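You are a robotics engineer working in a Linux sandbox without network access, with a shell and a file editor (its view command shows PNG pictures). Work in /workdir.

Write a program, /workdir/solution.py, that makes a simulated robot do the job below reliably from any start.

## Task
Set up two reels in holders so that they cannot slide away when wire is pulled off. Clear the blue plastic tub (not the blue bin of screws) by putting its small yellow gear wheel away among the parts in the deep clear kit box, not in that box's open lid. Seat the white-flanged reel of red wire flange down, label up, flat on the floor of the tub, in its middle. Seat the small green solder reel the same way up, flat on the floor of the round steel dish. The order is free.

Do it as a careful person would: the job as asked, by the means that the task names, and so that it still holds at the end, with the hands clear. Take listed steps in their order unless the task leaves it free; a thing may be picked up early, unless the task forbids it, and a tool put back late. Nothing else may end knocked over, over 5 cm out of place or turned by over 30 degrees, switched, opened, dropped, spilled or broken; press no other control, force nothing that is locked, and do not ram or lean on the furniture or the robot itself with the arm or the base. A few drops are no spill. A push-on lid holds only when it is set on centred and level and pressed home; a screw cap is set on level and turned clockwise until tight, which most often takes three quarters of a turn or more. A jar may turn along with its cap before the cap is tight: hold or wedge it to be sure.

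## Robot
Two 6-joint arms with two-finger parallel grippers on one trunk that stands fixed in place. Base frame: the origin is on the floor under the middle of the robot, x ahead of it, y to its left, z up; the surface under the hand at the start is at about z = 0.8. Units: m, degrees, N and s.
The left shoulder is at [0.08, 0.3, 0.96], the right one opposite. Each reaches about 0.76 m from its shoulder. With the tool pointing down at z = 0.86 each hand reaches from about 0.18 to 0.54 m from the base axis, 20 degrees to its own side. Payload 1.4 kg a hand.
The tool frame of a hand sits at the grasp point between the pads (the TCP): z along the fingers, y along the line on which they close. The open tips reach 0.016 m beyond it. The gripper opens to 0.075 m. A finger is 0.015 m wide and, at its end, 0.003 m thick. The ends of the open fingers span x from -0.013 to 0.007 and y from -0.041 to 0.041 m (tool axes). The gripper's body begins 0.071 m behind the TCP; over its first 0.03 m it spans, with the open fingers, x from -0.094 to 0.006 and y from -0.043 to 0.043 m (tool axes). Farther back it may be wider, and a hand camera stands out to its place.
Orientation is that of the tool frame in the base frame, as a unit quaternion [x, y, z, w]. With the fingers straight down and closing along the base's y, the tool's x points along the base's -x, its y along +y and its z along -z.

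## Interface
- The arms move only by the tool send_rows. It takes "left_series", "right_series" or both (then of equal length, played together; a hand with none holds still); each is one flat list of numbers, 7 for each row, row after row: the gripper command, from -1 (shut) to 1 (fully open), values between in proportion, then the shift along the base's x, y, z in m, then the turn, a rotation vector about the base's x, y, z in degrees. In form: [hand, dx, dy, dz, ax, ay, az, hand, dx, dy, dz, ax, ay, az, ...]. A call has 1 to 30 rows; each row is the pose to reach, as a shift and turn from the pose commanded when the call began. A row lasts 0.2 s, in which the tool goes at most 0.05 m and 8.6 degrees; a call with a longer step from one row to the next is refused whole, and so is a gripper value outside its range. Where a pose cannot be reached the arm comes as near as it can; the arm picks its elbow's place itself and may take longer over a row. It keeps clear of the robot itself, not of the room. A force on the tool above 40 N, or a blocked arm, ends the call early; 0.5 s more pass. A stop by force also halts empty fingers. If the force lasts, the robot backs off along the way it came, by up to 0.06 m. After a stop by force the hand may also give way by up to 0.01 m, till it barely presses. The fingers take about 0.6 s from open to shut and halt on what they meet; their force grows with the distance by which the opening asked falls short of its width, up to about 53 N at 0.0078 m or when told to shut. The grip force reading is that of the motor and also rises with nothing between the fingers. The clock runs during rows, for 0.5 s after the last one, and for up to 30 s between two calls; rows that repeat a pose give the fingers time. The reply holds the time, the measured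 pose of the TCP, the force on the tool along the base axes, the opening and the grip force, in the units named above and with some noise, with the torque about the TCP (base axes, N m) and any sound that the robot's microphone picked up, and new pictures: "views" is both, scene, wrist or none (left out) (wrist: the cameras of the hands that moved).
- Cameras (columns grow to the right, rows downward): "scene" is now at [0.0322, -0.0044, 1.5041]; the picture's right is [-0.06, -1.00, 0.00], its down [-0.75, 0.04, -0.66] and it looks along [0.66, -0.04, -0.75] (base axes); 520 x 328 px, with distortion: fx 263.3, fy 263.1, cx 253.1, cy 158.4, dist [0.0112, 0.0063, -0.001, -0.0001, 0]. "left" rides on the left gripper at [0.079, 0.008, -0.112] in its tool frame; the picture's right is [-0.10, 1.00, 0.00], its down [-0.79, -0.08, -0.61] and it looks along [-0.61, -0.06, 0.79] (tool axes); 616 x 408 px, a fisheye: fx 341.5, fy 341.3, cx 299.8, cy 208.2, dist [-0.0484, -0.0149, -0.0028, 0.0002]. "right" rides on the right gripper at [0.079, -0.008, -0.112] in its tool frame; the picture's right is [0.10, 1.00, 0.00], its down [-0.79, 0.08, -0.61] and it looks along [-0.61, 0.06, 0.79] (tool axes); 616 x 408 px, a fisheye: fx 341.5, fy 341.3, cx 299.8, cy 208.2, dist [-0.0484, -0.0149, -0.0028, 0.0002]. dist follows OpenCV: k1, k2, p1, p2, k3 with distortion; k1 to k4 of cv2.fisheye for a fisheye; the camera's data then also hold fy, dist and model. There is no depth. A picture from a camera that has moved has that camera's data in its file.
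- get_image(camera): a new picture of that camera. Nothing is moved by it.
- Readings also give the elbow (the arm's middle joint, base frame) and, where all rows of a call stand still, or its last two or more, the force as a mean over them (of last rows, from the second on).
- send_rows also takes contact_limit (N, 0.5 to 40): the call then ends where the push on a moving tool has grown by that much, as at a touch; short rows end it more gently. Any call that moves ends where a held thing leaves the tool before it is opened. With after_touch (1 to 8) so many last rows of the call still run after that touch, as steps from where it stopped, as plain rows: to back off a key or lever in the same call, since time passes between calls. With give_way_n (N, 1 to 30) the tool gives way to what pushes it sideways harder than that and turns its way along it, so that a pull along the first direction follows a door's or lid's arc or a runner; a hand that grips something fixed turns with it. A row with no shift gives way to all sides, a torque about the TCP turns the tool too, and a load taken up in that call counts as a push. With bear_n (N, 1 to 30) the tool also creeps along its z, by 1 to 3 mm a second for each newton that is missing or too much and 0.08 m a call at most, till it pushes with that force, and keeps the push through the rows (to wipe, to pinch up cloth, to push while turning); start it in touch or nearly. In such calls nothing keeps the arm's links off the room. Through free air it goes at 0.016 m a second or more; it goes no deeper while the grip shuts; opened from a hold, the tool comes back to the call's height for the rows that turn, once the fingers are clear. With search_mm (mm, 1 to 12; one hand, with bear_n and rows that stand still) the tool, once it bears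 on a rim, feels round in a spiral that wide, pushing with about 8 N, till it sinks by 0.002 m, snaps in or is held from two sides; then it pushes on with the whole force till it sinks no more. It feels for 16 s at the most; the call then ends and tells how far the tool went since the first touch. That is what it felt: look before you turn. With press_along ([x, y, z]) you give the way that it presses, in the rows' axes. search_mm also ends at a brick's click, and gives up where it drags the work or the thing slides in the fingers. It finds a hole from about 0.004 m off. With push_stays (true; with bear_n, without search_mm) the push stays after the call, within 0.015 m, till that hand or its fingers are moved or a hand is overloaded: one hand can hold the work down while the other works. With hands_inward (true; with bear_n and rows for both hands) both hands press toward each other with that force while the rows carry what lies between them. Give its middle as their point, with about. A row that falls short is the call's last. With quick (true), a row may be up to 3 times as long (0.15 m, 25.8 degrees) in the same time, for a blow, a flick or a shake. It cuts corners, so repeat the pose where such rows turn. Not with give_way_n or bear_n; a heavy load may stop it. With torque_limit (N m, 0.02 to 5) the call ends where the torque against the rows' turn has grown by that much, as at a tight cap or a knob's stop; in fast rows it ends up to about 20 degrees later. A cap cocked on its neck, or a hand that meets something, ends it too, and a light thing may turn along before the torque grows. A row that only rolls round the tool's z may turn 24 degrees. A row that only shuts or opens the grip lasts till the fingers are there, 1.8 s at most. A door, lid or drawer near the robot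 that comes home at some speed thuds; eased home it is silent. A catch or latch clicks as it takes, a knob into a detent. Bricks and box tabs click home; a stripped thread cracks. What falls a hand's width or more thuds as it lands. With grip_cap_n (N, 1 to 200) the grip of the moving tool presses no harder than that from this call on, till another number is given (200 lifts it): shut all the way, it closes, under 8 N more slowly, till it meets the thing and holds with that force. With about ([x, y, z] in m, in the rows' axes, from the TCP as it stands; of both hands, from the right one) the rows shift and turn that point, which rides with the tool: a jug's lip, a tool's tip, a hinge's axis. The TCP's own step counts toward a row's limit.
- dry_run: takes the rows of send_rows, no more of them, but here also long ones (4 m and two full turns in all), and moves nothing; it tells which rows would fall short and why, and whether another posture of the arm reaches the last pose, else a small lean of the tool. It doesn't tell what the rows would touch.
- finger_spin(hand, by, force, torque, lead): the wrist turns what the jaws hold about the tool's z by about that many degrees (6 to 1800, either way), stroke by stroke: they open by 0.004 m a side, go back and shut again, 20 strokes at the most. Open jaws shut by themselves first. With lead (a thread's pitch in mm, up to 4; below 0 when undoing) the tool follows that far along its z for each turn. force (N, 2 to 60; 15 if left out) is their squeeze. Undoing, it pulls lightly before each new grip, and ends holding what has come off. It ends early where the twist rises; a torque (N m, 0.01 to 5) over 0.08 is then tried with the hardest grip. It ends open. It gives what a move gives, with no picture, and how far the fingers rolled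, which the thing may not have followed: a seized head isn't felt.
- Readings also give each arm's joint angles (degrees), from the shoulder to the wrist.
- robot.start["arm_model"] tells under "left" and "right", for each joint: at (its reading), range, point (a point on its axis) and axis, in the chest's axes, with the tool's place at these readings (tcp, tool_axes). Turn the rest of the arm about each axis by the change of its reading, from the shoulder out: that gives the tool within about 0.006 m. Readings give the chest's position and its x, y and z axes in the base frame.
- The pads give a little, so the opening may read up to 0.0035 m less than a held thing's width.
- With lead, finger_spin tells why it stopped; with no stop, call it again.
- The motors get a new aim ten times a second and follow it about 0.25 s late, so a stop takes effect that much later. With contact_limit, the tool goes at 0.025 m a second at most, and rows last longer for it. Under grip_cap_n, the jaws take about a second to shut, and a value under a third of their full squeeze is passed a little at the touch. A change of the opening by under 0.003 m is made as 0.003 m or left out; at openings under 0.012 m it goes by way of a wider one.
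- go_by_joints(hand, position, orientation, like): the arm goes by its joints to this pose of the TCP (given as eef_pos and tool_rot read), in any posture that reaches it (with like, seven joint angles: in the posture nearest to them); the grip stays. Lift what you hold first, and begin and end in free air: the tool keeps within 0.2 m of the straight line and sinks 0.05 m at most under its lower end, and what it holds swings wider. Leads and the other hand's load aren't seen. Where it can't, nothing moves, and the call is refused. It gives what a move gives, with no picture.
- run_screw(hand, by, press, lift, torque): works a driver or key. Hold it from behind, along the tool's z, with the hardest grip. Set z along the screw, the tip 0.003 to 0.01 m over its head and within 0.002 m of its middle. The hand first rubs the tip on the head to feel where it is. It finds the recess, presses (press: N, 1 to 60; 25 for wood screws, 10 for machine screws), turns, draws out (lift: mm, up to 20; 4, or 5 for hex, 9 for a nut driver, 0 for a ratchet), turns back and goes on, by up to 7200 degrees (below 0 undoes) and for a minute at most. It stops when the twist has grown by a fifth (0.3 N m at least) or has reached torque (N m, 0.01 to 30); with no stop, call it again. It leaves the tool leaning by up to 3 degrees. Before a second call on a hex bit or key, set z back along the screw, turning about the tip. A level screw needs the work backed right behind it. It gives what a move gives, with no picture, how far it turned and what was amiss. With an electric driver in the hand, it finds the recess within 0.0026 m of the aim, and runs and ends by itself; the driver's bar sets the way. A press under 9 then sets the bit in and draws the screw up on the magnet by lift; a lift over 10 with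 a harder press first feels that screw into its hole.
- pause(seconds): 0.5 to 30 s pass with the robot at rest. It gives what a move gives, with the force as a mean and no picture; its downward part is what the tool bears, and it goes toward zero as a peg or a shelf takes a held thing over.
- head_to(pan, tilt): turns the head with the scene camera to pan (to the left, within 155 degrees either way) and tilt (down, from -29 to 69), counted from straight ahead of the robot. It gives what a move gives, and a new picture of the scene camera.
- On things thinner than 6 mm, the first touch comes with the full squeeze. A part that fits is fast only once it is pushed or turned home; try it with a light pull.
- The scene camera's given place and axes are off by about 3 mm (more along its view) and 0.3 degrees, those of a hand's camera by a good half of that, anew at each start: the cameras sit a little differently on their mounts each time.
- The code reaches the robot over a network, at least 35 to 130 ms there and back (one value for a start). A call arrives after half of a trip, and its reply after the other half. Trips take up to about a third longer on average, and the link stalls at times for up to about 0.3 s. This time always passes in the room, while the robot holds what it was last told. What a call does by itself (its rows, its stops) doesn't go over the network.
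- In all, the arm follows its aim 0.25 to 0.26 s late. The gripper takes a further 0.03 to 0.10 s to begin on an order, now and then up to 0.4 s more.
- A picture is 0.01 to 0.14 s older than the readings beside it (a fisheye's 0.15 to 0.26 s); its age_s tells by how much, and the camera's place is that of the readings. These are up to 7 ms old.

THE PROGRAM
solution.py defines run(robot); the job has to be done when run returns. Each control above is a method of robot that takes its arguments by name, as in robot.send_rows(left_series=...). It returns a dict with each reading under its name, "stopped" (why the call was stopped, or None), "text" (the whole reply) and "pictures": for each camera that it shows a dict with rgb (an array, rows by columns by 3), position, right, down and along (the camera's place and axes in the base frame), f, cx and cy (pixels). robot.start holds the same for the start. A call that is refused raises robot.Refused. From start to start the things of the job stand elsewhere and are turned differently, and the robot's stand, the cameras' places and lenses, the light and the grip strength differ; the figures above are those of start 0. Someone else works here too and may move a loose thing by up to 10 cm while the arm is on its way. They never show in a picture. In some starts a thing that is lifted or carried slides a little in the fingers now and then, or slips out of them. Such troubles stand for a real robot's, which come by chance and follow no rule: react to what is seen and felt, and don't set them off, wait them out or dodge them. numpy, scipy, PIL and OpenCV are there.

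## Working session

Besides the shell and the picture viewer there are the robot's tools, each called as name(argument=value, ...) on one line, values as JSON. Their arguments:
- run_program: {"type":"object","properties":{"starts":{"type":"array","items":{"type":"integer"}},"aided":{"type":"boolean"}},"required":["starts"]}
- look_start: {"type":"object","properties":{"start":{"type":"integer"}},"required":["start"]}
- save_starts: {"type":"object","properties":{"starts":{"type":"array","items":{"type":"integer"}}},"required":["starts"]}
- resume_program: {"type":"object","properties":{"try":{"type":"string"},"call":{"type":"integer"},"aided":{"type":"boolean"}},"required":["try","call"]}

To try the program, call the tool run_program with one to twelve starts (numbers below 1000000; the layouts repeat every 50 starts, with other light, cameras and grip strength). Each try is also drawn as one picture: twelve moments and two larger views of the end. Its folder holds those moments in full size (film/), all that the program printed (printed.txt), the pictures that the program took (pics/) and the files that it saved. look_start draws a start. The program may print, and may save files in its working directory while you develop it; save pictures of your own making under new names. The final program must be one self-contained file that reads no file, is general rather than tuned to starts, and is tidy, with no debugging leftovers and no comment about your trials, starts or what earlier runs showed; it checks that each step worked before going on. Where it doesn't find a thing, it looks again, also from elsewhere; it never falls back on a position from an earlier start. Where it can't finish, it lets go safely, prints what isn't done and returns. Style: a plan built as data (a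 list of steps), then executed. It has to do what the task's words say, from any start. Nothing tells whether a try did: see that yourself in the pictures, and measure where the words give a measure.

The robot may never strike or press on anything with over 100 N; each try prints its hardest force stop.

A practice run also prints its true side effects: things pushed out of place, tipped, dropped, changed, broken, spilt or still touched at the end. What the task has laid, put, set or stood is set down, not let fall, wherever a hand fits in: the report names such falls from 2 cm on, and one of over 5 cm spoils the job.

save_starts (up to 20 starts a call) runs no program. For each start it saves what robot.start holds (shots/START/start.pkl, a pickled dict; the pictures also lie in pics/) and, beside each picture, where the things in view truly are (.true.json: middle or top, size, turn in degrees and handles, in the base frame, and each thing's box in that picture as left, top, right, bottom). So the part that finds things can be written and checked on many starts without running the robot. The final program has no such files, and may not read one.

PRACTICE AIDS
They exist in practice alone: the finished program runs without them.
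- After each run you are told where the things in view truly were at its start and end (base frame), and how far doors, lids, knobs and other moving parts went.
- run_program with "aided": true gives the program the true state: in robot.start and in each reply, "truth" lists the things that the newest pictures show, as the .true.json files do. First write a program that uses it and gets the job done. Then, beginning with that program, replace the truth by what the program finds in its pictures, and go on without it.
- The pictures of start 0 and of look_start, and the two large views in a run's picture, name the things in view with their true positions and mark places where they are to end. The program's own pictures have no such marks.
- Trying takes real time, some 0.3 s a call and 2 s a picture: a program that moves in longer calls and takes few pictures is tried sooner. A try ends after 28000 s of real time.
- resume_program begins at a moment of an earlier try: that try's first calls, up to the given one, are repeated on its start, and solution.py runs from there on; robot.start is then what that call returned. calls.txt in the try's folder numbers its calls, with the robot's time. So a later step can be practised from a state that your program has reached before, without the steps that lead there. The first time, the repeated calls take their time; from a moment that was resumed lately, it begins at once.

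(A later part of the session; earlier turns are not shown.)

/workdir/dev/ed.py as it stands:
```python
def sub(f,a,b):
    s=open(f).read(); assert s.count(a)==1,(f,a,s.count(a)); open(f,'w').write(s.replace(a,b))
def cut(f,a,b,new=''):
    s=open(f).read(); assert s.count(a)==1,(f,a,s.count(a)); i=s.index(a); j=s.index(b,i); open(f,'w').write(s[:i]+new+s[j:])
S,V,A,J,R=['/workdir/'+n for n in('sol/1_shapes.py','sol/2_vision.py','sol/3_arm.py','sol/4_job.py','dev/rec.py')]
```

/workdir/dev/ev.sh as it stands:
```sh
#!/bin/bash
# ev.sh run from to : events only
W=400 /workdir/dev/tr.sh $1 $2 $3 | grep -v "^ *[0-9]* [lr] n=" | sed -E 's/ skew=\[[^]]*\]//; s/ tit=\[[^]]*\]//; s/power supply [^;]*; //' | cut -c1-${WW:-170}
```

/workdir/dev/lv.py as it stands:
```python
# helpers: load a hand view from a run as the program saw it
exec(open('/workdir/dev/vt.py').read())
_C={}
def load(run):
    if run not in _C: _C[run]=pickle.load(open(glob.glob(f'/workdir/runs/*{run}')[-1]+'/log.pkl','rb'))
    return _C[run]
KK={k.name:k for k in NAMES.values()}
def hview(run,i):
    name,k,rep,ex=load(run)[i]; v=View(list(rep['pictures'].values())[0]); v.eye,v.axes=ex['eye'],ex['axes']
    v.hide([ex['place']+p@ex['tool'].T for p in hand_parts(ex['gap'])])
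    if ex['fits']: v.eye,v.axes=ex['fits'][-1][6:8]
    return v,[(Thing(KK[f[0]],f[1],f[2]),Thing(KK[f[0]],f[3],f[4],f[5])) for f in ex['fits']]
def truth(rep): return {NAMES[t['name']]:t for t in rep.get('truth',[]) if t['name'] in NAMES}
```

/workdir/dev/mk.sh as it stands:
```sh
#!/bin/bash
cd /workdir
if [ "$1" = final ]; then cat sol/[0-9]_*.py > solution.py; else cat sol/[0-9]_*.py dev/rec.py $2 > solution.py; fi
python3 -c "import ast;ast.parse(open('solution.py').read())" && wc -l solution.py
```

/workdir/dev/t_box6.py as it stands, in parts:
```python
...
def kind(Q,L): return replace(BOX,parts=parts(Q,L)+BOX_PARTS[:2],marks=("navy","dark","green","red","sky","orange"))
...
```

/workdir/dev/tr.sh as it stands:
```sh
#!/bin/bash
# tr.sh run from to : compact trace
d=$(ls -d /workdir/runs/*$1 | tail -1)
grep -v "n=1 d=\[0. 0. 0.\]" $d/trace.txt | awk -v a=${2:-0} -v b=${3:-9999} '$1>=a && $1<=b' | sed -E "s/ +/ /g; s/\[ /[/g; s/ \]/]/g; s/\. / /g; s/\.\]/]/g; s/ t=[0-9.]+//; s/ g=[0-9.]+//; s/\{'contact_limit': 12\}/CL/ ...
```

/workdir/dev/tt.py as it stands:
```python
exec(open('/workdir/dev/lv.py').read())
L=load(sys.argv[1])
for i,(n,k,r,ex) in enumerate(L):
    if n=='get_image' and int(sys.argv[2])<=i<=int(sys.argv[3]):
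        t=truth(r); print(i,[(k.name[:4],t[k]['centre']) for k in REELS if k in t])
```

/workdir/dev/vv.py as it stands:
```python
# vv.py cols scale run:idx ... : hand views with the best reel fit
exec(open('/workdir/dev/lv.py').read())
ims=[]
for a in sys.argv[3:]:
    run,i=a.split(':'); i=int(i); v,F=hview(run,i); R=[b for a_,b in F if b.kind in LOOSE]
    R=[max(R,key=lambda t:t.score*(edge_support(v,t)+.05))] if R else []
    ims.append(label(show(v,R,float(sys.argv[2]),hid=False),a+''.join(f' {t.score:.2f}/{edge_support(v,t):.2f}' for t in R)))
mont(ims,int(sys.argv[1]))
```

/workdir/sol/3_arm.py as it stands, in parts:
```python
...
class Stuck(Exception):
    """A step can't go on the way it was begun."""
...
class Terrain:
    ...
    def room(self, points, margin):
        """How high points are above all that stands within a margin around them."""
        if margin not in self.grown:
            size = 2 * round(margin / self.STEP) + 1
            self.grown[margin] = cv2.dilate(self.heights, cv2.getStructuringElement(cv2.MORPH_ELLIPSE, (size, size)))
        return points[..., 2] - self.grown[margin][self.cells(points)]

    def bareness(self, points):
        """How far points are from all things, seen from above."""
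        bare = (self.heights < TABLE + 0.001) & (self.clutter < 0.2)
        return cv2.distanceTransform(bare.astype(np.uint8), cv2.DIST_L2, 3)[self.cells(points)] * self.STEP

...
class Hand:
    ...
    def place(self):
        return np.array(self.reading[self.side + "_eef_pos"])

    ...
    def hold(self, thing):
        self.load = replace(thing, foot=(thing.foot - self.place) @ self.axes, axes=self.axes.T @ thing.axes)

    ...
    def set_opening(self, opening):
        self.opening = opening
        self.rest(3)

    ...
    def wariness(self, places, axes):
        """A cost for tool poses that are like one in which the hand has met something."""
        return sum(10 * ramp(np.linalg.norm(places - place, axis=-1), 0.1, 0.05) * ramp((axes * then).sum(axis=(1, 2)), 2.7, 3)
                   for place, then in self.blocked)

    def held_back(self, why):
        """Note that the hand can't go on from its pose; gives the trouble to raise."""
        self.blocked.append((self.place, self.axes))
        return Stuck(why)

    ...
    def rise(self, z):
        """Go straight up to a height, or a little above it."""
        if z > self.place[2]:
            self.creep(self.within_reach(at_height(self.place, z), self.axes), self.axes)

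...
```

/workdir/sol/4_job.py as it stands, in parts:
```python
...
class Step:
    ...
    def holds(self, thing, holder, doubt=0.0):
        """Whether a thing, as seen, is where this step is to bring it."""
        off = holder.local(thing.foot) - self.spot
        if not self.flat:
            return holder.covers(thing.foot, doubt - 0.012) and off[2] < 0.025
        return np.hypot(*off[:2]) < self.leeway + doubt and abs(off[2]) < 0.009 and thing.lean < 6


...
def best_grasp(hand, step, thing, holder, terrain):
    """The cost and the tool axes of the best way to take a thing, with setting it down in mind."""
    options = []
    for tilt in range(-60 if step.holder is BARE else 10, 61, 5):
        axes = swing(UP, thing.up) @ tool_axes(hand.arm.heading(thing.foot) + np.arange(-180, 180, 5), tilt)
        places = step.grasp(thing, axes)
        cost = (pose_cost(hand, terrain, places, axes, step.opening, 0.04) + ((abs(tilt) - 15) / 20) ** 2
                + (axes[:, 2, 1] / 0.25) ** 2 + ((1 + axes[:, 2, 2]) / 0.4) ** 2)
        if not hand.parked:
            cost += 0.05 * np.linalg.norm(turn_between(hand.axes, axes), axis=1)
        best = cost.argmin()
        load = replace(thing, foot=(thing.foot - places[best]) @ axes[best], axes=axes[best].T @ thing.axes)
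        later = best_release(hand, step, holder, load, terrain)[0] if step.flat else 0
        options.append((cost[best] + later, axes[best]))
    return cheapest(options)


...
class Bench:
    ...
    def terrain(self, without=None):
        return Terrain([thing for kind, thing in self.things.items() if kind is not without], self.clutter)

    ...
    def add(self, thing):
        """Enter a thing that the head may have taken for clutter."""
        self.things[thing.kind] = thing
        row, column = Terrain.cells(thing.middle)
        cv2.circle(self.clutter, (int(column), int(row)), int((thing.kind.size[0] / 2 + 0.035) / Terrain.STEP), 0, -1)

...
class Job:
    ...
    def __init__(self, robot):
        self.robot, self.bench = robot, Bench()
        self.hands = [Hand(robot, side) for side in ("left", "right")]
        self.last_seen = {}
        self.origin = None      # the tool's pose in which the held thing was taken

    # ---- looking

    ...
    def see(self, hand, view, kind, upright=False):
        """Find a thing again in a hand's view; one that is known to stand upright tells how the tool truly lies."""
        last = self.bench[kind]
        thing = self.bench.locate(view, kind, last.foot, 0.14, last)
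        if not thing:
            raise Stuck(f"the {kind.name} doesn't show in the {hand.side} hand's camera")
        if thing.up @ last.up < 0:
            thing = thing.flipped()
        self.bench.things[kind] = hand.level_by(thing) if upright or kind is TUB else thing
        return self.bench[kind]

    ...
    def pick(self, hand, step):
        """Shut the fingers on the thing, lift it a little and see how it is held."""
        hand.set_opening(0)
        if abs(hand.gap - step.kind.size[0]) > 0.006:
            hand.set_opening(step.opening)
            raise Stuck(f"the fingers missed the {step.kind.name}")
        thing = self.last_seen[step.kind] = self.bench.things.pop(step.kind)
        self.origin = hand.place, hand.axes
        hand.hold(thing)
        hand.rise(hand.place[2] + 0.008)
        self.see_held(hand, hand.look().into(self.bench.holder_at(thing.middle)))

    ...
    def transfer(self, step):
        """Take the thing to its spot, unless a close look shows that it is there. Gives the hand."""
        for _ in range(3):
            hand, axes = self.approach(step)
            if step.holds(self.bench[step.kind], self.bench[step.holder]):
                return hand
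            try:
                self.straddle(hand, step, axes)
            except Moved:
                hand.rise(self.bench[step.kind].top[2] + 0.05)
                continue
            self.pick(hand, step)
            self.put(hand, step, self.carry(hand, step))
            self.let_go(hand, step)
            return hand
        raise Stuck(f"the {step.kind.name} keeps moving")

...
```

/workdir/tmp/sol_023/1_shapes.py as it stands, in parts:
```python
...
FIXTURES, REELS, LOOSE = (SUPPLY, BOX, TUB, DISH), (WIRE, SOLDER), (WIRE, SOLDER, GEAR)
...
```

run_program(starts=[33,34,35,36,37,38,39], aided=true)

```text
start 33: the program ran to its end; ended at 197 s after 193 calls; force stops 0; side effects: none; picture: runs/026_start33/film.png
truly, at the start (base frame, m): gear wheel middle [0.43, -0.13, 0.809], turned -180.0 degrees; deep kit box middle [0.664, -0.135, 0.827], turned 157.0 degrees; wire reel middle [0.434, -0.247, 0.822], turned 36.0 degrees; plastic cell tub middle [0.43, -0.13, 0.818], turned -180.0 degrees; solder reel middle [0.309, 0.204, 0.813], turned -120.0 degrees; dish top [0.489, 0.115, 0.814], turned -112.0 degrees; cross screwdriver middle [0.508, 0.335, 0.815], turned -87.0 degrees; supply power button middle [0.49, -0.396, 0.829], slid to -0.0 (shut 0.0, open 0.003); output button middle [0.471, -0.429, 0.829], slid to -0.0 (shut 0.0, open 0.003); voltage knob middle [0.433, -0.477, 0.884], turned to 0.0 degrees (shut 0.0, open 270.0); hex key middle [0.557, 0.405, 0.802], turned -100.0 degrees; bench power supply middle [0.511, -0.47, 0.864], turned -120.0 degrees; marker pen middle [0.28, -0.46, 0.809], turned -100.0 degrees; steel parts dish middle [0.489, 0.115, 0.815], turned -112.0 degrees; deep kit box catch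 middle [0.551, -0.134, 0.854], turned to 90.0 degrees (shut 0.0, open 90.0); servo plug middle [0.566, -0.138, 0.857], turned 167.0 degrees
truly, at the end (base frame, m): gear wheel middle [0.62, -0.146, 0.843], turned -156.0 degrees; deep kit box middle [0.664, -0.135, 0.827], turned 157.0 degrees; wire reel middle [0.429, -0.13, 0.826], turned 63.0 degrees; plastic cell tub middle [0.432, -0.129, 0.818], turned -180.0 degrees; solder reel middle [0.486, 0.114, 0.827], turned -145.0 degrees; dish top [0.489, 0.115, 0.814], turned -112.0 degrees; marker pen middle [0.28, -0.46, 0.809], turned -100.0 degrees; voltage knob middle [0.433, -0.477, 0.884], turned to 0.0 degrees (shut 0.0, open 270.0); output button middle [0.471, -0.429, 0.829], slid to -0.0 (shut 0.0, open 0.003); supply power button middle [0.49, -0.396, 0.829], slid to -0.0 (shut 0.0, open 0.003); bench power supply middle [0.511, -0.47, 0.864], turned -120.0 degrees; masking tape middle [0.35, -0.62, 0.812], turned -180.0 degrees; cross screwdriver middle [0.508, 0.335, 0.815], turned -87.0 degrees; hex key middle [0.557, 0.405, 0.802], turned -100.0 degrees; wire offcut middle [0.401, -0.742, 0.802], turned -150.0 degrees; wire offcut middle [0.332, -0.765, 0.802], turned -80.0 degrees
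truly, parts that move: supply power button slides from 0 (shut) to 3 (open) mm: -0 at the start, -0 to -0 on the way, -0 at the end; output button slides from 0 (shut) to 3 (open) mm: -0 at the start, -0 to -0 on the way, -0 at the end; voltage knob turns from 0 (shut) to 270 (open) degrees: 0 at the start, 0 to 0 on the way, 0 at the end; deep kit box catch turns from 0 (shut) to 90 (open) degrees: 90 at the start, 90 to 90 on the way, 90 at the end; deep kit box catch turns from 0 (shut) to 90 (open) degrees: 90 at the start, 90 to 90 on the way, 90 at the end; deep kit box catch turns from 0 (shut) to 90 (open) degrees: 90 at the start, 90 to 90 on the way, 90 at the end; thumb stick turns from -25 (shut) to 25 (open) degrees: -0 at the start, -0 to -0 on the way, -0 at the end; servo horn turns from -90 (shut) to 90 (open) degrees: -0 at the start, -0 to -0 on the way, -0 at the end
193 all done

start 34: the program ran to its end; ended at 205 s after 196 calls; force stops 0; side effects: none; picture: runs/026_start34/film.png
truly, at the start (base frame, m): gear wheel middle [0.53, -0.03, 0.809], turned -180.0 degrees; deep kit box middle [0.764, -0.035, 0.827], turned 157.0 degrees; wire reel middle [0.434, -0.187, 0.822], turned 34.0 degrees; plastic cell tub middle [0.53, -0.03, 0.818], turned -180.0 degrees; solder reel middle [0.361, 0.271, 0.813], turned 129.0 degrees; dish top [0.455, 0.11, 0.814], turned 90.0 degrees; marker pen middle [0.38, -0.36, 0.809], turned -100.0 degrees; output button middle [0.571, -0.329, 0.829], slid to -0.0 (shut 0.0, open 0.003); supply power button middle [0.59, -0.296, 0.829], slid to -0.0 (shut 0.0, open 0.003); steel parts dish middle [0.455, 0.11, 0.815], turned 90.0 degrees; bench power supply middle [0.611,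 -0.37, 0.864], turned -120.0 degrees; masking tape middle [0.45, -0.52, 0.812], turned -180.0 degrees; cross screwdriver middle [0.608, 0.435, 0.815], turned -87.0 degrees; hex key middle [0.657, 0.505, 0.802], turned -100.0 degrees; wire offcut middle [0.501, -0.642, 0.802], turned -150.0 degrees; propeller nut middle [0.751, 0.19, 0.879], turned -180.0 degrees
truly, at the end (base frame, m): gear wheel middle [0.727, -0.044, 0.843], turned -162.0 degrees; deep kit box middle [0.764, -0.035, 0.827], turned 157.0 degrees; wire reel middle [0.531, -0.022, 0.826], turned 43.0 degrees; plastic cell tub middle [0.532, -0.023, 0.818], turned 180.0 degrees; solder reel middle [0.455, 0.11, 0.827], turned 113.0 degrees; dish top [0.455, 0.11, 0.814], turned 90.0 degrees; marker pen middle [0.38, -0.36, 0.809], turned -100.0 degrees; masking tape middle [0.45, -0.52, 0.812], turned -180.0 degrees; voltage knob middle [0.533, -0.377, 0.884], turned to 0.0 degrees (shut 0.0, open 270.0); wire offcut middle [0.432, -0.665, 0.802], turned -80.0 degrees; output button middle [0.571, -0.329, 0.829], slid to -0.0 (shut 0.0, open 0.003); bench power supply middle [0.611, -0.37, 0.864], turned -120.0 degrees; cross screwdriver middle [0.608, 0.435, 0.815], turned -87.0 degrees; supply power button middle [0.59, -0.296, 0.829], slid to -0.0 (shut 0.0, open 0.003); steel parts dish middle [0.455, 0.11, 0.815], turned 90.0 degrees; hex key middle [0.657, 0.505, 0.802], turned -100.0 degrees
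truly, parts that move: output button slides from 0 (shut) to 3 (open) mm: -0 at the start, -0 to -0 on the way, -0 at the end; supply power button slides from 0 (shut) to 3 (open) mm: -0 at the start, -0 to -0 on the way, -0 at the end; deep kit box catch turns from 0 (shut) to 90 (open) degrees: 90 at the start, 90 to 90 on the way, 90 at the end; voltage knob turns from 0 (shut) to 270 (open) degrees: 0 at the start, 0 to 0 on the way, 0 at the end; deep kit box catch turns from 0 (shut) to 90 (open) degrees: 90 at the start, 90 to 90 on the way, 90 at the end; deep kit box catch turns from 0 (shut) to 90 (open) degrees: 90 at the start, 90 to 90 on the way, 90 at the end; thumb stick turns from -25 (shut) to 25 (open) degrees: -0 at the start, -0 to -0 on the way, -0 at the end; servo horn turns from -90 (shut) to 90 (open) degrees: -0 at the start, -0 to -0 on the way, 0 at the end
196 all done

start 35: the program ran to its end; ended at 190 s after 186 calls; force stops 0; side effects: none; picture: runs/026_start35/film.png
truly, at the start (base frame, m): gear wheel middle [0.53, -0.13, 0.809], turned -180.0 degrees; deep kit box middle [0.764, -0.135, 0.827], turned 157.0 degrees; wire reel middle [0.422, -0.305, 0.822], turned 51.0 degrees; plastic cell tub middle [0.53, -0.13, 0.818], turned -180.0 degrees; solder reel middle [0.387, 0.239, 0.813], turned -143.0 degrees; dish top [0.463, 0.018, 0.814], turned -11.0 degrees; marker pen middle [0.38, -0.46, 0.809], turned -100.0 degrees; supply power button middle [0.59, -0.396, 0.829], slid to -0.0 (shut 0.0, open 0.003); voltage knob middle [0.533, -0.477, 0.884], turned to 0.0 degrees (shut 0.0, open 270.0); cross screwdriver middle [0.608, 0.335, 0.815], turned -87.0 degrees; hex key middle [0.657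, 0.405, 0.802], turned -100.0 degrees; bench power supply middle [0.611, -0.47, 0.864], turned -120.0 degrees; steel parts dish middle [0.463, 0.018, 0.815], turned -11.0 degrees; deep kit box catch middle [0.651, -0.134, 0.854], turned to 90.0 degrees (shut 0.0, open 90.0); servo plug middle [0.666, -0.138, 0.857], turned 167.0 degrees; servo lead middle [0.713, -0.186, 0.863]
truly, at the end (base frame, m): gear wheel middle [0.723, -0.147, 0.843], turned -166.0 degrees; deep kit box middle [0.762, -0.136, 0.827], turned 158.0 degrees; wire reel middle [0.53, -0.122, 0.826], turned 83.0 degrees; plastic cell tub middle [0.531, -0.122, 0.818], turned -180.0 degrees; solder reel middle [0.465, 0.016, 0.827], turned -161.0 degrees; dish top [0.463, 0.018, 0.814], turned -10.0 degrees; marker pen middle [0.38, -0.46, 0.809], turned -100.0 degrees; voltage knob middle [0.533, -0.477, 0.884], turned to 0.0 degrees (shut 0.0, open 270.0); masking tape middle [0.45, -0.62, 0.812], turned -180.0 degrees; output button middle [0.571, -0.429, 0.829], slid to -0.0 (shut 0.0, open 0.003); supply power button middle [0.59, -0.396, 0.829], slid to -0.0 (shut 0.0, open 0.003); bench power supply middle [0.611, -0.47, 0.864], turned -120.0 degrees; cross screwdriver middle [0.608, 0.335, 0.815], turned -87.0 degrees; hex key middle [0.657, 0.405, 0.802], turned -100.0 degrees; wire offcut middle [0.432, -0.765, 0.802], turned -80.0 degrees
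truly, parts that move: supply power button slides from 0 (shut) to 3 (open) mm: -0 at the start, -0 to -0 on the way, -0 at the end; voltage knob turns from 0 (shut) to 270 (open) degrees: 0 at the start, 0 to 0 on the way, 0 at the end; deep kit box catch turns from 0 (shut) to 90 (open) degrees: 90 at the start, 90 to 90 on the way, 90 at the end; output button slides from 0 (shut) to 3 (open) mm: -0 at the start, -0 to -0 on the way, -0 at the end; deep kit box catch turns from 0 (shut) to 90 (open) degrees: 90 at the start, 90 to 90 on the way, 90 at the end; deep kit box catch turns from 0 (shut) to 90 (open) degrees: 90 at the start, 90 to 90 on the way, 90 at the end; thumb stick turns from -25 (shut) to 25 (open) degrees: -0 at the start, -0 to -0 on the way, 0 at the end; servo horn turns from -90 (shut) to 90 (open) degrees: -0 at the start, -0 to -0 on the way, -0 at the end
186 all done

start 36: the program ran to its end; ended at 197 s after 199 calls; force stops 0; side effects: none; picture: runs/026_start36/film.png
truly, at the start (base frame, m): gear wheel middle [0.43, -0.13, 0.809], turned -180.0 degrees; deep kit box middle [0.664, -0.135, 0.827], turned 157.0 degrees; wire reel middle [0.417, -0.277, 0.822], turned 128.0 degrees; plastic cell tub middle [0.43, -0.13, 0.818], turned -180.0 degrees; solder reel middle [0.405, 0.246, 0.813], turned -175.0 degrees; dish top [0.305, 0.041, 0.814], turned -75.0 degrees; cross screwdriver middle [0.508, 0.335, 0.815], turned -87.0 degrees; output button middle [0.471, -0.429, 0.829], slid to -0.0 (shut 0.0, open 0.003); voltage knob middle [0.433, -0.477, 0.884], turned to 0.0 degrees (shut 0.0, open 270.0); hex key middle [0.557, 0.405, 0.802], turned -100.0 degrees; marker pen middle [0.28, -0.46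, 0.809], turned -100.0 degrees; bench power supply middle [0.511, -0.47, 0.864], turned -120.0 degrees; deep kit box catch middle [0.551, -0.134, 0.854], turned to 90.0 degrees (shut 0.0, open 90.0); servo plug middle [0.566, -0.138, 0.857], turned 167.0 degrees; servo lead middle [0.613, -0.186, 0.863]; glass fuse middle [0.546, 0.5, 0.802], turned -90.0 degrees
truly, at the end (base frame, m): gear wheel middle [0.623, -0.14, 0.843], turned 168.0 degrees; deep kit box middle [0.664, -0.135, 0.827], turned 157.0 degrees; wire reel middle [0.43, -0.123, 0.826], turned 149.0 degrees; plastic cell tub middle [0.43, -0.124, 0.818], turned 180.0 degrees; solder reel middle [0.304, 0.041, 0.827], turned 154.0 degrees; dish top [0.305, 0.041, 0.814], turned -75.0 degrees; marker pen middle [0.28, -0.46, 0.809], turned -100.0 degrees; voltage knob middle [0.433, -0.477, 0.884], turned to 0.0 degrees (shut 0.0, open 270.0); output button middle [0.471, -0.429, 0.829], slid to -0.0 (shut 0.0, open 0.003); masking tape middle [0.35, -0.62, 0.812], turned -180.0 degrees; supply power button middle [0.49, -0.396, 0.829], slid to -0.0 (shut 0.0, open 0.003); bench power supply middle [0.511, -0.47, 0.864], turned -120.0 degrees; cross screwdriver middle [0.508, 0.335, 0.815], turned -87.0 degrees; hex key middle [0.557, 0.405, 0.802], turned -100.0 degrees; wire offcut middle [0.332, -0.765, 0.802], turned -80.0 degrees; wire offcut middle [0.401, -0.742, 0.802], turned -150.0 degrees
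truly, parts that move: output button slides from 0 (shut) to 3 (open) mm: -0 at the start, -0 to -0 on the way, -0 at the end; voltage knob turns from 0 (shut) to 270 (open) degrees: 0 at the start, 0 to 0 on the way, 0 at the end; deep kit box catch turns from 0 (shut) to 90 (open) degrees: 90 at the start, 90 to 90 on the way, 90 at the end; servo horn turns from -90 (shut) to 90 (open) degrees: -0 at the start, -0 to -0 on the way, -0 at the end; supply power button slides from 0 (shut) to 3 (open) mm: -0 at the start, -0 to -0 on the way, -0 at the end; deep kit box catch turns from 0 (shut) to 90 (open) degrees: 90 at the start, 90 to 90 on the way, 90 at the end; deep kit box catch turns from 0 (shut) to 90 (open) degrees: 90 at the start, 90 to 90 on the way, 90 at the end; thumb stick turns from -25 (shut) to 25 (open) degrees: -0 at the start, -0 to -0 on the way, -0 at the end
199 all done

start 37: the program ran to its end; ended at 387 s after 373 calls; force stops 0; side effects: solder reel was dropped, not set down; solder reel was let fall 5 cm into its place; picture: runs/026_start37/film.png
truly, at the start (base frame, m): gear wheel middle [0.48, -0.08, 0.809], turned -180.0 degrees; deep kit box middle [0.714, -0.085, 0.827], turned 157.0 degrees; wire reel middle [0.331, -0.138, 0.822], turned 3.0 degrees; plastic cell tub middle [0.48, -0.08, 0.818], turned -180.0 degrees; solder reel middle [0.439, 0.345, 0.813], turned 100.0 degrees; dish top [0.409, 0.075, 0.814], turned -31.0 degrees; marker pen middle [0.33, -0.41, 0.809], turned -100.0 degrees; voltage knob middle [0.483, -0.427, 0.884], turned to 0.0 degrees (shut 0.0, open 270.0); supply power button middle [0.54, -0.346, 0.829], slid to -0.0 (shut 0.0, open 0.003); cross screwdriver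 middle [0.558, 0.385, 0.815], turned -87.0 degrees; bench power supply middle [0.561, -0.42, 0.864], turned -120.0 degrees; steel parts dish middle [0.409, 0.075, 0.815], turned -31.0 degrees; hex key middle [0.607, 0.455, 0.802], turned -100.0 degrees; masking tape middle [0.4, -0.57, 0.812], turned -180.0 degrees; deep kit box catch middle [0.601, -0.084, 0.854], turned to 90.0 degrees (shut 0.0, open 90.0); servo plug middle [0.616, -0.088, 0.857], turned 167.0 degrees
truly, at the end (base frame, m): gear wheel middle [0.675, -0.096, 0.843], turned -177.0 degrees; deep kit box middle [0.714, -0.085, 0.827], turned 157.0 degrees; wire reel middle [0.478, -0.074, 0.826], turned -2.0 degrees; plastic cell tub middle [0.48, -0.075, 0.818], turned 180.0 degrees; solder reel middle [0.449, 0.159, 0.813], turned 92.0 degrees; dish top [0.409, 0.075, 0.814], turned -31.0 degrees; marker pen middle [0.33, -0.41, 0.809], turned -100.0 degrees; voltage knob middle [0.483, -0.427, 0.884], turned to 0.0 degrees (shut 0.0, open 270.0); masking tape middle [0.4, -0.57, 0.812], turned -180.0 degrees; output button middle [0.521, -0.379, 0.829], slid to -0.0 (shut 0.0, open 0.003); bench power supply middle [0.561, -0.42, 0.864], turned -120.0 degrees; supply power button middle [0.54, -0.346, 0.829], slid to -0.0 (shut 0.0, open 0.003); cross screwdriver middle [0.558, 0.385, 0.815], turned -87.0 degrees; wire offcut middle [0.382, -0.715, 0.802], turned -80.0 degrees; hex key middle [0.607, 0.455, 0.802], turned -100.0 degrees; wire offcut middle [0.451, -0.692, 0.802], turned -150.0 degrees
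truly, parts that move: voltage knob turns from 0 (shut) to 270 (open) degrees: 0 at the start, 0 to 0 on the way, 0 at the end; supply power button slides from 0 (shut) to 3 (open) mm: -0 at the start, -0 to -0 on the way, -0 at the end; deep kit box catch turns from 0 (shut) to 90 (open) degrees: 90 at the start, 90 to 90 on the way, 90 at the end; servo horn turns from -90 (shut) to 90 (open) degrees: -0 at the start, -0 to -0 on the way, -0 at the end; output button slides from 0 (shut) to 3 (open) mm: -0 at the start, -0 to -0 on the way, -0 at the end; deep kit box catch turns from 0 (shut) to 90 (open) degrees: 90 at the start, 90 to 90 on the way, 90 at the end; deep kit box catch turns from 0 (shut) to 90 (open) degrees: 90 at the start, 90 to 90 on the way, 90 at the end; thumb stick turns from -25 (shut) to 25 (open) degrees: -0 at the start, -0 to -0 on the way, -0 at the end
175 solder reel in the dish, try 1: the solder reel slipped out of the fingers
224 solder reel in the dish, try 2: the solder reel slipped out of the fingers
261 solder reel in the dish, try 3: the solder reel doesn't show in the right hand's camera
310 solder reel in the dish, try 4: the solder reel doesn't show in the right hand's camera
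356 solder reel in the dish, try 5: the solder reel doesn't show in the right hand's camera
373 not done: solder reel in the dish (the solder reel doesn't show in the right hand's camera)

start 38: the program ran to its end; ended at 208 s after 198 calls; force stops 0; side effects: none; picture: runs/026_start38/film.png
truly, at the start (base frame, m): gear wheel middle [0.53, -0.03, 0.809], turned -180.0 degrees; deep kit box middle [0.764, -0.035, 0.827], turned 157.0 degrees; wire reel middle [0.38, -0.222, 0.822], turned 68.0 degrees; plastic cell tub middle [0.53, -0.03, 0.818], turned -180.0 degrees; solder reel middle [0.359, 0.216, 0.813], turned 101.0 degrees; dish top [0.551, 0.207, 0.814], turned 21.0 degrees; marker pen middle [0.38, -0.36, 0.809], turned -100.0 degrees; output button middle [0.571, -0.329, 0.829], slid to -0.0 (shut 0.0, open 0.003); steel parts dish middle [0.551, 0.207, 0.815], turned 21.0 degrees; supply power button middle [0.59, -0.296, 0.829], slid to -0.0 (shut 0.0, open 0.003); bench power supply middle [0.611, -0.37, 0.864], turned -120.0 degrees; masking tape middle [0.45, -0.52, 0.812], turned -180.0 degrees; cross screwdriver middle [0.608, 0.435, 0.815], turned -87.0 degrees; hex key middle [0.657, 0.505, 0.802], turned -100.0 degrees; wire offcut middle [0.501, -0.642, 0.802], turned -150.0 degrees; propeller nut middle [0.751, 0.19, 0.879], turned -180.0 degrees
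truly, at the end (base frame, m): gear wheel middle [0.728, -0.045, 0.843], turned -176.0 degrees; deep kit box middle [0.764, -0.034, 0.827], turned 157.0 degrees; wire reel middle [0.531, -0.021, 0.826], turned 90.0 degrees; plastic cell tub middle [0.531, -0.022, 0.818], turned 180.0 degrees; solder reel middle [0.553, 0.207, 0.827], turned 96.0 degrees; dish top [0.551, 0.207, 0.814], turned 21.0 degrees; marker pen middle [0.38, -0.36, 0.809], turned -100.0 degrees; masking tape middle [0.45, -0.52, 0.812], turned -180.0 degrees; voltage knob middle [0.533, -0.377, 0.884], turned to 0.0 degrees (shut 0.0, open 270.0); wire offcut middle [0.432, -0.665, 0.802], turned -80.0 degrees; output button middle [0.571, -0.329, 0.829], slid to -0.0 (shut 0.0, open 0.003); bench power supply middle [0.611, -0.37, 0.864], turned -120.0 degrees; cross screwdriver middle [0.608, 0.435, 0.815], turned -87.0 degrees; supply power button middle [0.59, -0.296, 0.829], slid to -0.0 (shut 0.0, open 0.003); steel parts dish middle [0.551, 0.207, 0.815], turned 21.0 degrees
truly, parts that move: output button slides from 0 (shut) to 3 (open) mm: -0 at the start, -0 to -0 on the way, -0 at the end; supply power button slides from 0 (shut) to 3 (open) mm: -0 at the start, -0 to -0 on the way, -0 at the end; deep kit box catch turns from 0 (shut) to 90 (open) degrees: 90 at the start, 90 to 90 on the way, 90 at the end; voltage knob turns from 0 (shut) to 270 (open) degrees: 0 at the start, 0 to 0 on the way, 0 at the end; deep kit box catch turns from 0 (shut) to 90 (open) degrees: 90 at the start, 90 to 90 on the way, 90 at the end; deep kit box catch turns from 0 (shut) to 90 (open) degrees: 90 at the start, 90 to 90 on the way, 90 at the end; thumb stick turns from -25 (shut) to 25 (open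) degrees: -0 at the start, -0 to -0 on the way, 0 at the end; servo horn turns from -90 (shut) to 90 (open) degrees: -0 at the start, -0 to -0 on the way, -0 at the end
198 all done

start 39: the program ran to its end; ended at 205 s after 200 calls; force stops 0; side effects: none; picture: runs/026_start39/film.png
truly, at the start (base frame, m): gear wheel middle [0.48, -0.13, 0.809], turned -180.0 degrees; deep kit box middle [0.714, -0.135, 0.827], turned 157.0 degrees; wire reel middle [0.309, -0.215, 0.822], turned 107.0 degrees; plastic cell tub middle [0.48, -0.13, 0.818], turned -180.0 degrees; solder reel middle [0.409, 0.196, 0.813], turned -17.0 degrees; dish top [0.467, 0.027, 0.814], turned -137.0 degrees; cross screwdriver middle [0.558, 0.335, 0.815], turned -87.0 degrees; supply power button middle [0.54, -0.396, 0.829], slid to -0.0 (shut 0.0, open 0.003); marker pen middle [0.33, -0.46, 0.809], turned -100.0 degrees; voltage knob middle [0.483, -0.477, 0.884], turned to 0.0 degrees (shut 0.0, open 270.0); hex key middle [0.607, 0.405, 0.802], turned -100.0 degrees; bench power supply middle [0.561, -0.47, 0.864], turned -120.0 degrees; deep kit box catch middle [0.601, -0.134, 0.854], turned to 90.0 degrees (shut 0.0, open 90.0); servo plug middle [0.616, -0.138, 0.857], turned 167.0 degrees; servo lead middle [0.663, -0.186, 0.863]; steel parts dish middle [0.467, 0.027, 0.815], turned -137.0 degrees
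truly, at the end (base frame, m): gear wheel middle [0.675, -0.149, 0.843], turned -169.0 degrees; deep kit box middle [0.714, -0.135, 0.827], turned 157.0 degrees; wire reel middle [0.479, -0.128, 0.826], turned 120.0 degrees; plastic cell tub middle [0.481, -0.128, 0.818], turned 180.0 degrees; solder reel middle [0.467, 0.027, 0.827], turned -24.0 degrees; dish top [0.467, 0.027, 0.814], turned -137.0 degrees; marker pen middle [0.33, -0.46, 0.809], turned -100.0 degrees; voltage knob middle [0.483, -0.477, 0.884], turned to 0.0 degrees (shut 0.0, open 270.0); output button middle [0.521, -0.429, 0.829], slid to -0.0 (shut 0.0, open 0.003); masking tape middle [0.4, -0.62, 0.812], turned -180.0 degrees; supply power button middle [0.54, -0.396, 0.829], slid to -0.0 (shut 0.0, open 0.003); bench power supply middle [0.561, -0.47, 0.864], turned -120.0 degrees; cross screwdriver middle [0.558, 0.335, 0.815], turned -87.0 degrees; hex key middle [0.607, 0.405, 0.802], turned -100.0 degrees; wire offcut middle [0.382, -0.765, 0.802], turned -80.0 degrees; wire offcut middle [0.451, -0.742, 0.802], turned -150.0 degrees
truly, parts that move: supply power button slides from 0 (shut) to 3 (open) mm: -0 at the start, -0 to -0 on the way, -0 at the end; voltage knob turns from 0 (shut) to 270 (open) degrees: 0 at the start, 0 to 0 on the way, 0 at the end; deep kit box catch turns from 0 (shut) to 90 (open) degrees: 90 at the start, 90 to 90 on the way, 90 at the end; servo horn turns from -90 (shut) to 90 (open) degrees: -0 at the start, -0 to -0 on the way, -0 at the end; deep kit box catch turns from 0 (shut) to 90 (open) degrees: 90 at the start, 90 to 90 on the way, 90 at the end; deep kit box catch turns from 0 (shut) to 90 (open) degrees: 90 at the start, 90 to 90 on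 the way, 90 at the end; thumb stick turns from -25 (shut) to 25 (open) degrees: -0 at the start, -0 to -0 on the way, -0 at the end; output button slides from 0 (shut) to 3 (open) mm: -0 at the start, -0 to -0 on the way, -0 at the end
200 all done
```

```bash
cd /workdir; W=190 dev/tr.sh 026_start37 160 226 | grep -v best_; python3 dev/tt.py 026_start37 150 373 | sed 's/.(.wire[^)]*), //' | uniq -f1
```

```text
160 l n=1 d=[-0.2 0.6 -10] w=[-0.2 0.1 -0] err=[0.8 0.2 -0.3] at=[439.2 345.3 823.9] F=[1.1 -0.2 2.7] gap=64.1 
161 l n=1 d=[-0.6 0.1 -5] w=[0 0.1 -0.1] err=[-1 -0.6 -0.4] at=[437.6 344.8 818.5] F=[3.9 0.2 0.6] gap=64.1 
163 see solder reel s=0.82/0.73 at=[439.5 345.5 796.2] moved=[-0.1 -0 0.4] skew=[1.3 -1.6 -0.4] tit=[-3.5 0.2 -3.7]
163 == pick
164 l n=3 d=[0 0 0] w=[0 0 0] err=[0 0 -0.1] at=[437.1 345 818.1] F=[-1.3 -1.1 2.6] gap=50.2 
165 l n=1 d=[0 0 6] w=[0 0 0] err=[-1 -0.2 -5.4] at=[436.1 344.8 818.7] F=[-2.9 -0.8 -1.8] gap=50.2 
166 l n=1 d=[0.6 0.1 6] w=[0 -0.2 -0] err=[-3.9 -0.3 -5] at=[432.8 344.6 819.7] F=[-1.3 -0.4 -2] gap=50.2 
167 l n=1 d=[2.6 0.2 6] w=[0.1 -1 -0] err=[-0.4 0.1 -1.9] at=[435 344.9 823.8] F=[0.6 0.5 -2.2] gap=50.2 
168 l n=1 d=[1.3 0.1 6] w=[-0.1 -0.6 0.1] err=[0.4 0.2 -0.1] at=[436.7 345.2 829.7] F=[-0.3 -0.9 -3.3] gap=50.2 
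170 held s=0.83 top=[-3.1 0.2 -3.8] up=[-14.4 -0 -55.5] foot=[438.7 345.6 807.9] lean=0.2
170 == carry
171 l n=1 d=[0 0 6] w=[0 0 0] err=[-1.1 0.1 -1.5] at=[435.7 345.3 834.3] F=[0.6 0.2 -2.8] gap=50.2 
172 l n=1 d=[0.7 -0.1 10] w=[0.1 -0.1 0] err=[0.4 -0.5 1] at=[436.8 344.7 845.3] F=[-0.1 -0.5 -3.5] gap=50.2 
173 l n=1 d=[0 0.3 10] w=[0 0 0] err=[-1 0.2 -0.9] at=[435.8 345.2 854.4] F=[0 -0.3 -5.5] gap=50.2 
174 l n=1 d=[0.6 0 10] w=[0.1 -0.1 0] err=[0.1 -0.1 0.9] at=[436.5 345.1 865.3] F=[0.6 -0.5 -4.2] gap=50.2 
175 l n=16 d=[-29.3 -269.1 -1.4] w=[0.1 -0.4 -39.4] err=[16.7 104.5 12.5] at=[423.9 180.5 876.4] F=[0.2 0.9 0.4] gap=0.0 stopped in row 9 (left hand): the held thing left the tool; the comma
175 !! solder reel in the dish, try 1: the solder reel slipped out of the fingers
176 l n=1 d=[0 0 6] w=[0 0 0] err=[-2.6 1.4 -5.1] at=[421.3 181.9 877.3] F=[-0.9 0 -2.4] gap=0.0 
177 l n=1 d=[1.6 -0.8 6] w=[-0.2 -0.5 -0] err=[0.5 -0.3 -1.2] at=[423.4 180.8 882.1] F=[3.1 -1.1 -2.1] gap=0.0 
178 l n=1 d=[0.3 -0.2 10] w=[-0 -0.2 0] err=[-0.1 0.2 -0.9] at=[423.6 180.8 891.2] F=[-2.8 0.1 -2.7] gap=0.0 
179 l n=1 d=[0.2 -0.2 10] w=[0.1 -0.1 0] err=[0.3 -0.1 0.7] at=[424.1 180.5 901.9] F=[-0.8 1.1 -2.7] gap=0.0 
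180 l n=1 d=[-0.1 0 10] w=[-0.1 0 0.1] err=[-0.5 0.1 1] at=[423.5 180.6 912.9] F=[-1.3 1.4 -2.5] gap=0.0 
181 l n=1 d=[0.2 -0.1 10] w=[-0.1 0 0.1] err=[1.1 0.1 -1.2] at=[424.8 180.6 921.7] F=[-0.9 1 -3.1] gap=0.0 
182 l n=1 d=[-0.5 -0.1 10] w=[-0.1 0 0.1] err=[-0.1 0.9 0.4] at=[424.2 181.4 932.1] F=[-4.9 1 -2.9] gap=0.0 
183 l n=13 d=[-164.3 238.5 87.8] w=[0.3 6.6 37.8] err=[1.5 -3.3 4.5] at=[261.4 416.6 1024.4] F=[0.3 -2.2 -0.6] gap=0.0 
184 SURVEY power supply [558.8 -415.1 800] 0.88; kit box [717.2 -84.1 793.2] 0.69; tub [480.5 -73.1 797] 0.81; dish [409 75 800] 0.46; wire reel [476.8 -73 801.9] 0.43; solder reel [471.6 24
184 == search
184 == peek
185 l n=11 d=[167.5 -161.7 -105] w=[-2.9 0.6 -20.1] err=[-4.3 3.5 2.9] at=[424.6 258.4 922.3] F=[-5 0.6 -1.3] gap=74.9 
187 == set_right
187 == inspect
187 == peek
188 l n=5 d=[27.3 -8.1 -47.4] w=[-2.5 -9.5 -0.3] err=[5.4 -0.8 2.4] at=[457.3 249.5 877.3] F=[1 1.3 1.4] gap=74.9 
190 see solder reel s=0.86/0.87 at=[474.8 247.8 794.4] moved=[1.7 2 -0.7] skew=[1.5 -1.7 -0.4] tit=[2.9 3.7 59]
192 INSPECT mid=[474.8 247.8 807.6] up=[0 0 100]
192 == approach
193 l n=1 d=[0 0 6] w=[0 0 0] err=[-3 0.2 -6.2] at=[454.2 249.7 877] F=[-2.9 1 -2.2] gap=64.1 
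194 l n=1 d=[1.8 -0.1 6] w=[0.1 -0.6 0] err=[-0.1 -0.7 -1.4] at=[455.9 248.9 881.6] F=[-2.2 0.5 -3] gap=64.1 
195 l n=4 d=[9.7 -0.7 -4.3] w=[5.1 -0.8 -1.1] err=[1.5 -1.3 8] at=[467.1 246.9 885.3] F=[-0.7 0.4 1.6] gap=64.1 
197 see solder reel s=0.85/0.87 at=[475.1 249.5 794.7] moved=[0.2 1.6 0.3] skew=[1.6 -2.1 -0.5] tit=[15.9 3.7 62.5]
197 == straddle
198 l n=2 d=[6.9 2.6 0] w=[0.8 1.3 0.1] err=[0.2 -0.4 -2.6] at=[474.1 249.1 882.6] F=[-7.4 1.7 -0.9] gap=64.1 
199 l n=1 d=[-0 0.1 -6] w=[-0.2 0.2 0.1] err=[1.1 -0.2 4.1] at=[475.2 249 880.7] F=[-4.2 0.7 0] gap=64.1 
200 l n=1 d=[-0.7 0.1 -6] w=[-0 0.2 0.2] err=[0.4 0.6 1.1] at=[474.9 249.7 875.8] F=[4.1 -0.6 1.3] gap=64.1 
201 l n=1 d=[-0.6 -0.2 -10] w=[-0.1 0.2 0.1] err=[-0.7 -0.1 -0.5] at=[473.6 249.4 865.3] F=[0.5 -1.4 0.7] gap=64.1 
202 l n=1 d=[0.2 0.1 -10] w=[-0.1 -0.2 0.1] err=[0.5 -0.2 -0.5] at=[474.3 249.3 854.8] F=[-0.8 0.4 1.9] gap=64.1 
203 l n=1 d=[-0.3 0.2 -7.1] w=[0 0.1 -0.1] err=[0.5 0.4 0.2] at=[474.5 249.9 847.9] F=[-1.3 -0.6 2.4] gap=64.1 
205 see solder reel s=0.86/0.81 at=[474.7 251.3 795.2] moved=[-0.3 1.9 0.5] skew=[1.5 -1.6 -0.4] tit=[8.7 1.4 24.8]
206 l n=1 d=[-0.2 0.3 -6] w=[-0.1 -0.2 -0.1] err=[0.2 -0.8 0.3] at=[474.5 249.4 842.2] F=[-0.9 0.8 1.5] gap=64.1 
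207 l n=1 d=[-0.4 1 -10] w=[-0.1 -0.2 -0.1] err=[-1.2 -0.4 -0.7] at=[472.9 250 831.5] F=[-0.3 -0.9 1.9] gap=64.1 
208 l n=1 d=[0.3 0.9 -10] w=[-0.1 -0.3 -0.2] err=[0.6 -0.6 0.4] at=[473.8 250.3 821.9] F=[0.4 -0.3 1.5] gap=64.1 
209 l n=1 d=[-0.2 0.7 -3.8] w=[-0.2 0.1 0.1] err=[0.4 -0.2 -0.1] at=[474 250.8 818] F=[3.8 -1.7 1.1] gap=64.1 
211 see solder reel s=0.85/0.73 at=[474.8 251.1 795.5] moved=[0.1 -0.2 0.3] skew=[1.4 -1.6 -0.4] tit=[-2.7 -0.9 -3.5]
211 == pick
212 l n=3 d=[0 0 0] w=[0 0 0] err=[0 0 0] at=[473.5 252 817.7] F=[0.8 -0.3 2.7] gap=49.7 
213 l n=1 d=[0 0 6] w=[0 0 0] err=[0 0 -5.8] at=[473.5 252 817.9] F=[-0.4 -0.9 -1] gap=49.7 
214 l n=1 d=[0 0 6] w=[0 0 0] err=[-2.7 0.3 -5.5] at=[470.8 252.3 818.4] F=[-2.7 0.4 -2.1] gap=49.7 
215 l n=1 d=[1.6 -0.2 6] w=[-0.1 -0.6 -0] err=[-3.9 0.4 -4.4] at=[468.5 252.5 820] F=[2.2 -0.3 -3.2] gap=49.7 
216 l n=1 d=[3 -0.3 6] w=[-0.2 -1.1 -0] err=[-1.5 0.6 0.7] at=[470 252.8 826.7] F=[2 -0.8 -2.5] gap=49.7 
218 held s=0.84 top=[-2.5 -0.4 -4.2] up=[-19.9 -0.3 -53.7] foot=[470.5 252.5 805.1] lean=1.1
218 == carry
219 l n=1 d=[0 0 6] w=[0 0 0] err=[1.3 -0.3 -0.9] at=[471.3 252.5 831.8] F=[-0.4 -0.3 -3.7] gap=49.7 
220 l n=1 d=[-0.8 0.2 10] w=[-0 -0.1 -0] err=[0.4 -0.2 0.7] at=[470.9 252.5 842.5] F=[-1.6 -0.4 -3.9] gap=49.7 
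221 l n=1 d=[-0.5 0.2 10] w=[0 0.2 0] err=[-0.5 0.3 -0.6] at=[469.9 253 851.9] F=[-0.2 0.3 -4.2] gap=49.7 
222 l n=1 d=[0.1 -0.1 10] w=[0 0.1 0] err=[0.1 0.3 0.7] at=[470.1 253.2 862.6] F=[-3.1 1 -3.1] gap=49.7 
223 l n=1 d=[-0.1 -0.2 7.1] w=[0 0.1 0] err=[0.7 0.9 -1.3] at=[470.7 253.9 868.4] F=[0 -0.9 -3.2] gap=49.7 
224 l n=12 d=[-62.3 -178.2 -4.8] w=[-0.4 -1 -25.9] err=[24.9 58.2 11.6] at=[433.3 133.9 875.2] F=[0.1 0.2 0] gap=0.0 stopped in row 7 (left hand): the held thing left the tool; the commanded
224 !! solder reel in the dish, try 2: the solder reel slipped out of the fingers
225 l n=1 d=[0 0 6] w=[0 0 0] err=[-2.2 1.4 -5.3] at=[431.1 135.3 875.9] F=[-3.5 0.1 -3] gap=0.0 
226 l n=1 d=[1.3 -0.8 6] w=[-0.1 -0.4 -0] err=[1.1 -0.5 -1.5] at=[433.5 134 880.4] F=[-1 0.2 -1.9] gap=0.0 
154 ('sold', [0.439, 0.345, 0.813])]
170 ('sold', [0.438, 0.345, 0.825])]
187 ('sold', [0.473, 0.249, 0.813])]
218 ('sold', [0.469, 0.251, 0.822])]
236 ('sold', [0.449, 0.159, 0.813])]
```

```bash
cd /workdir && dev/ev.sh 026_start37 232 312 | cut -c1-230; python3 dev/vv.py 3 0.85 026_start37:236 026_start37:261 026_start37:310
```

```text
233 SURVEY kit box [717.4 -84.7 793.2] 0.68; tub [480.4 -73.6 797] 0.80; dish [409 75 800] 0.45; wire reel [476.8 -72.8 801.9] 0.41; solder reel [447.5 158.7 800] 0.62; g
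233 == search
233 == peek
236 == set_right
236 == inspect
236 == peek
239 see dish s=0.54/0.00 at=[408 74 794.4] moved=[-1 -1 -5.6]
239 see solder reel s=0.83/0.82 at=[451.2 159.1 795.2] moved=[3.9 3.7 4.8] lean=0.3
241 INSPECT mid=[451.2 159.1 808.4] up=[0 0 100]
241 == approach
241 best_grasp left cost=4.4 head=20 tilt=15 roll=0
241 best_grasp right cost=3.1 head=50 tilt=40 roll=0
247 see solder reel s=0.67/0.43 at=[451.2 156.1 798.2] moved=[-0 -3 3]
247 best_grasp right cost=3.0 head=49 tilt=40 roll=0
247 == straddle
255 see solder reel s=0.61/0.38 at=[451.5 155.5 798] moved=[0.3 -0.6 -0.2]
261 !! solder reel in the dish, try 3: the solder reel doesn't show in the right hand's camera
278 SURVEY kit box [717.2 -83.8 793.2] 0.69; tub [480.6 -73.6 797] 0.80; dish [409 75 800] 0.44; wire reel [476.6 -73 801.9] 0.41; solder reel [449.2 159.5 798] 0.61; gea
278 == search
278 == peek
281 == set_right
281 == inspect
281 == peek
284 see solder reel s=0.83/0.79 at=[450.4 159.2 795.7] moved=[2.5 2.2 -0.5]
286 INSPECT mid=[450.4 159.2 808.9] up=[0 0 100]
286 == approach
286 best_grasp left cost=4.6 head=35 tilt=15 roll=0
286 best_grasp right cost=3.0 head=50 tilt=40 roll=0
292 see solder reel s=0.68/0.44 at=[451.6 155.8 797.9] moved=[1.2 -3.4 2.2]
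292 best_grasp right cost=3.0 head=49 tilt=40 roll=0
292 == straddle
303 see solder reel s=0.62/0.37 at=[451.8 155.4 798.6] moved=[0.2 -0.3 0.7]
310 !! solder reel in the dish, try 4: the solder reel doesn't show in the right hand's camera
```

View /workdir/tmp/m.png

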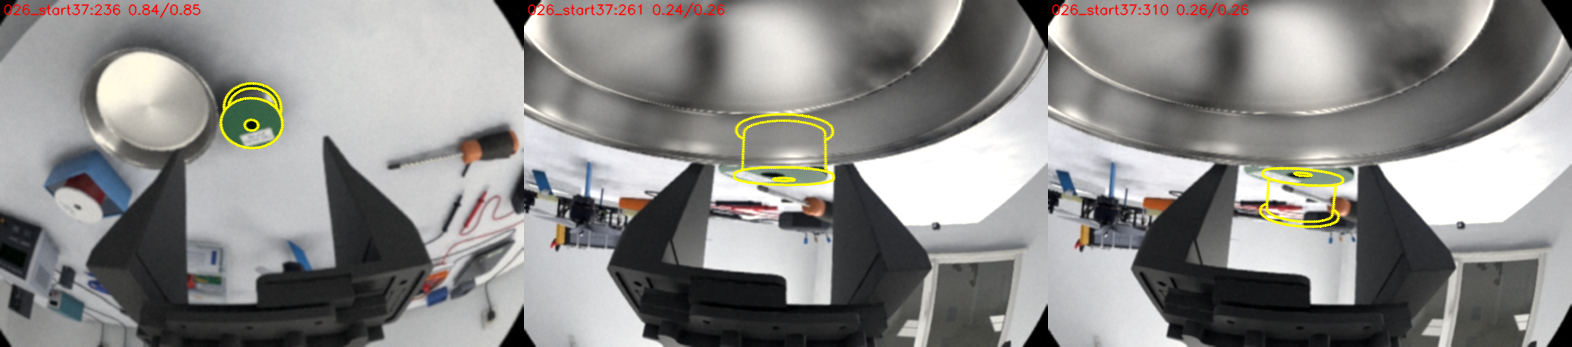

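```bash
cd /workdir && cat > /tmp/e.py <<'E'
exec(open('/workdir/dev/ed.py').read())
sub(A,'''    def bareness(self, points):''','''    def screens(self, place, eyes):
        """Whether something stands between a place and each of some eyes."""
        return (self.room(place + np.linspace(0, 1, 25)[:, None, None] * (eyes - place), 0.002) < 0).any(axis=0)

    def bareness(self, points):''')
sub(J,'''        if not hand.parked:
            cost += 0.05''','''        if thing.kind in REELS:
            cost += 4 * terrain.screens(thing.middle, places + axes @ hand.camera[0])
        if not hand.parked:
            cost += 0.05''')
sub(J,'''raise Stuck(f"the {kind.name} doesn't show in''','''raise hand.held_back(f"the {kind.name} doesn't show in''')
sub(A,"one in which the hand has met something.","one from which the hand could not go on.")
sub(J,'''        self.origin = None      # the tool's pose in which the held thing was taken
''','''        self.origin = None      # the tool's pose in which the held thing was taken
        self.lifted = set()     # the things that were picked up and not set down since
''')
sub(J,'''        hand.hold(thing)
        hand.rise(''','''        self.lifted.add(step.kind)
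        hand.hold(thing)
        hand.rise(''')
sub(J,'''        hand.set_opening(step.opening)
        hand.rise(hand.place[2] + 0.035)''','''        self.lifted.discard(step.kind)
        hand.set_opening(step.opening)
        hand.rise(hand.place[2] + 0.035)''')
sub(J,'''unless a close look shows that it is there. Gives the hand."""''','''unless a close look shows that it has been set down there. Gives the hand."""''')
sub(J,'''            if step.holds(self.bench[step.kind], self.bench[step.holder]):
                return hand
''','''            if step.kind not in self.lifted and step.holds(self.bench[step.kind], self.bench[step.holder]):
                return hand
''')
E
python3 /tmp/e.py; python3 dev/t_plan.py 0 40 > tmp/p_new2.txt; diff tmp/p_new.txt tmp/p_new2.txt; dev/mk.sh dev; grep -n "" runs/026_start37/calls.txt | sed -n 225,236p | cut -c1-100
```

```text
1652 solution.py
225:225 217.4 s send_rows
226:226 218.3 s send_rows
227:227 219.0 s send_rows
228:228 219.8 s send_rows
229:229 220.7 s send_rows
230:230 221.4 s send_rows
231:231 222.2 s send_rows
232:232 225.5 s send_rows
233:233 226.6 s head_to
234:234 232.5 s send_rows
235:235 233.2 s send_rows
236:236 233.3 s get_image
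```

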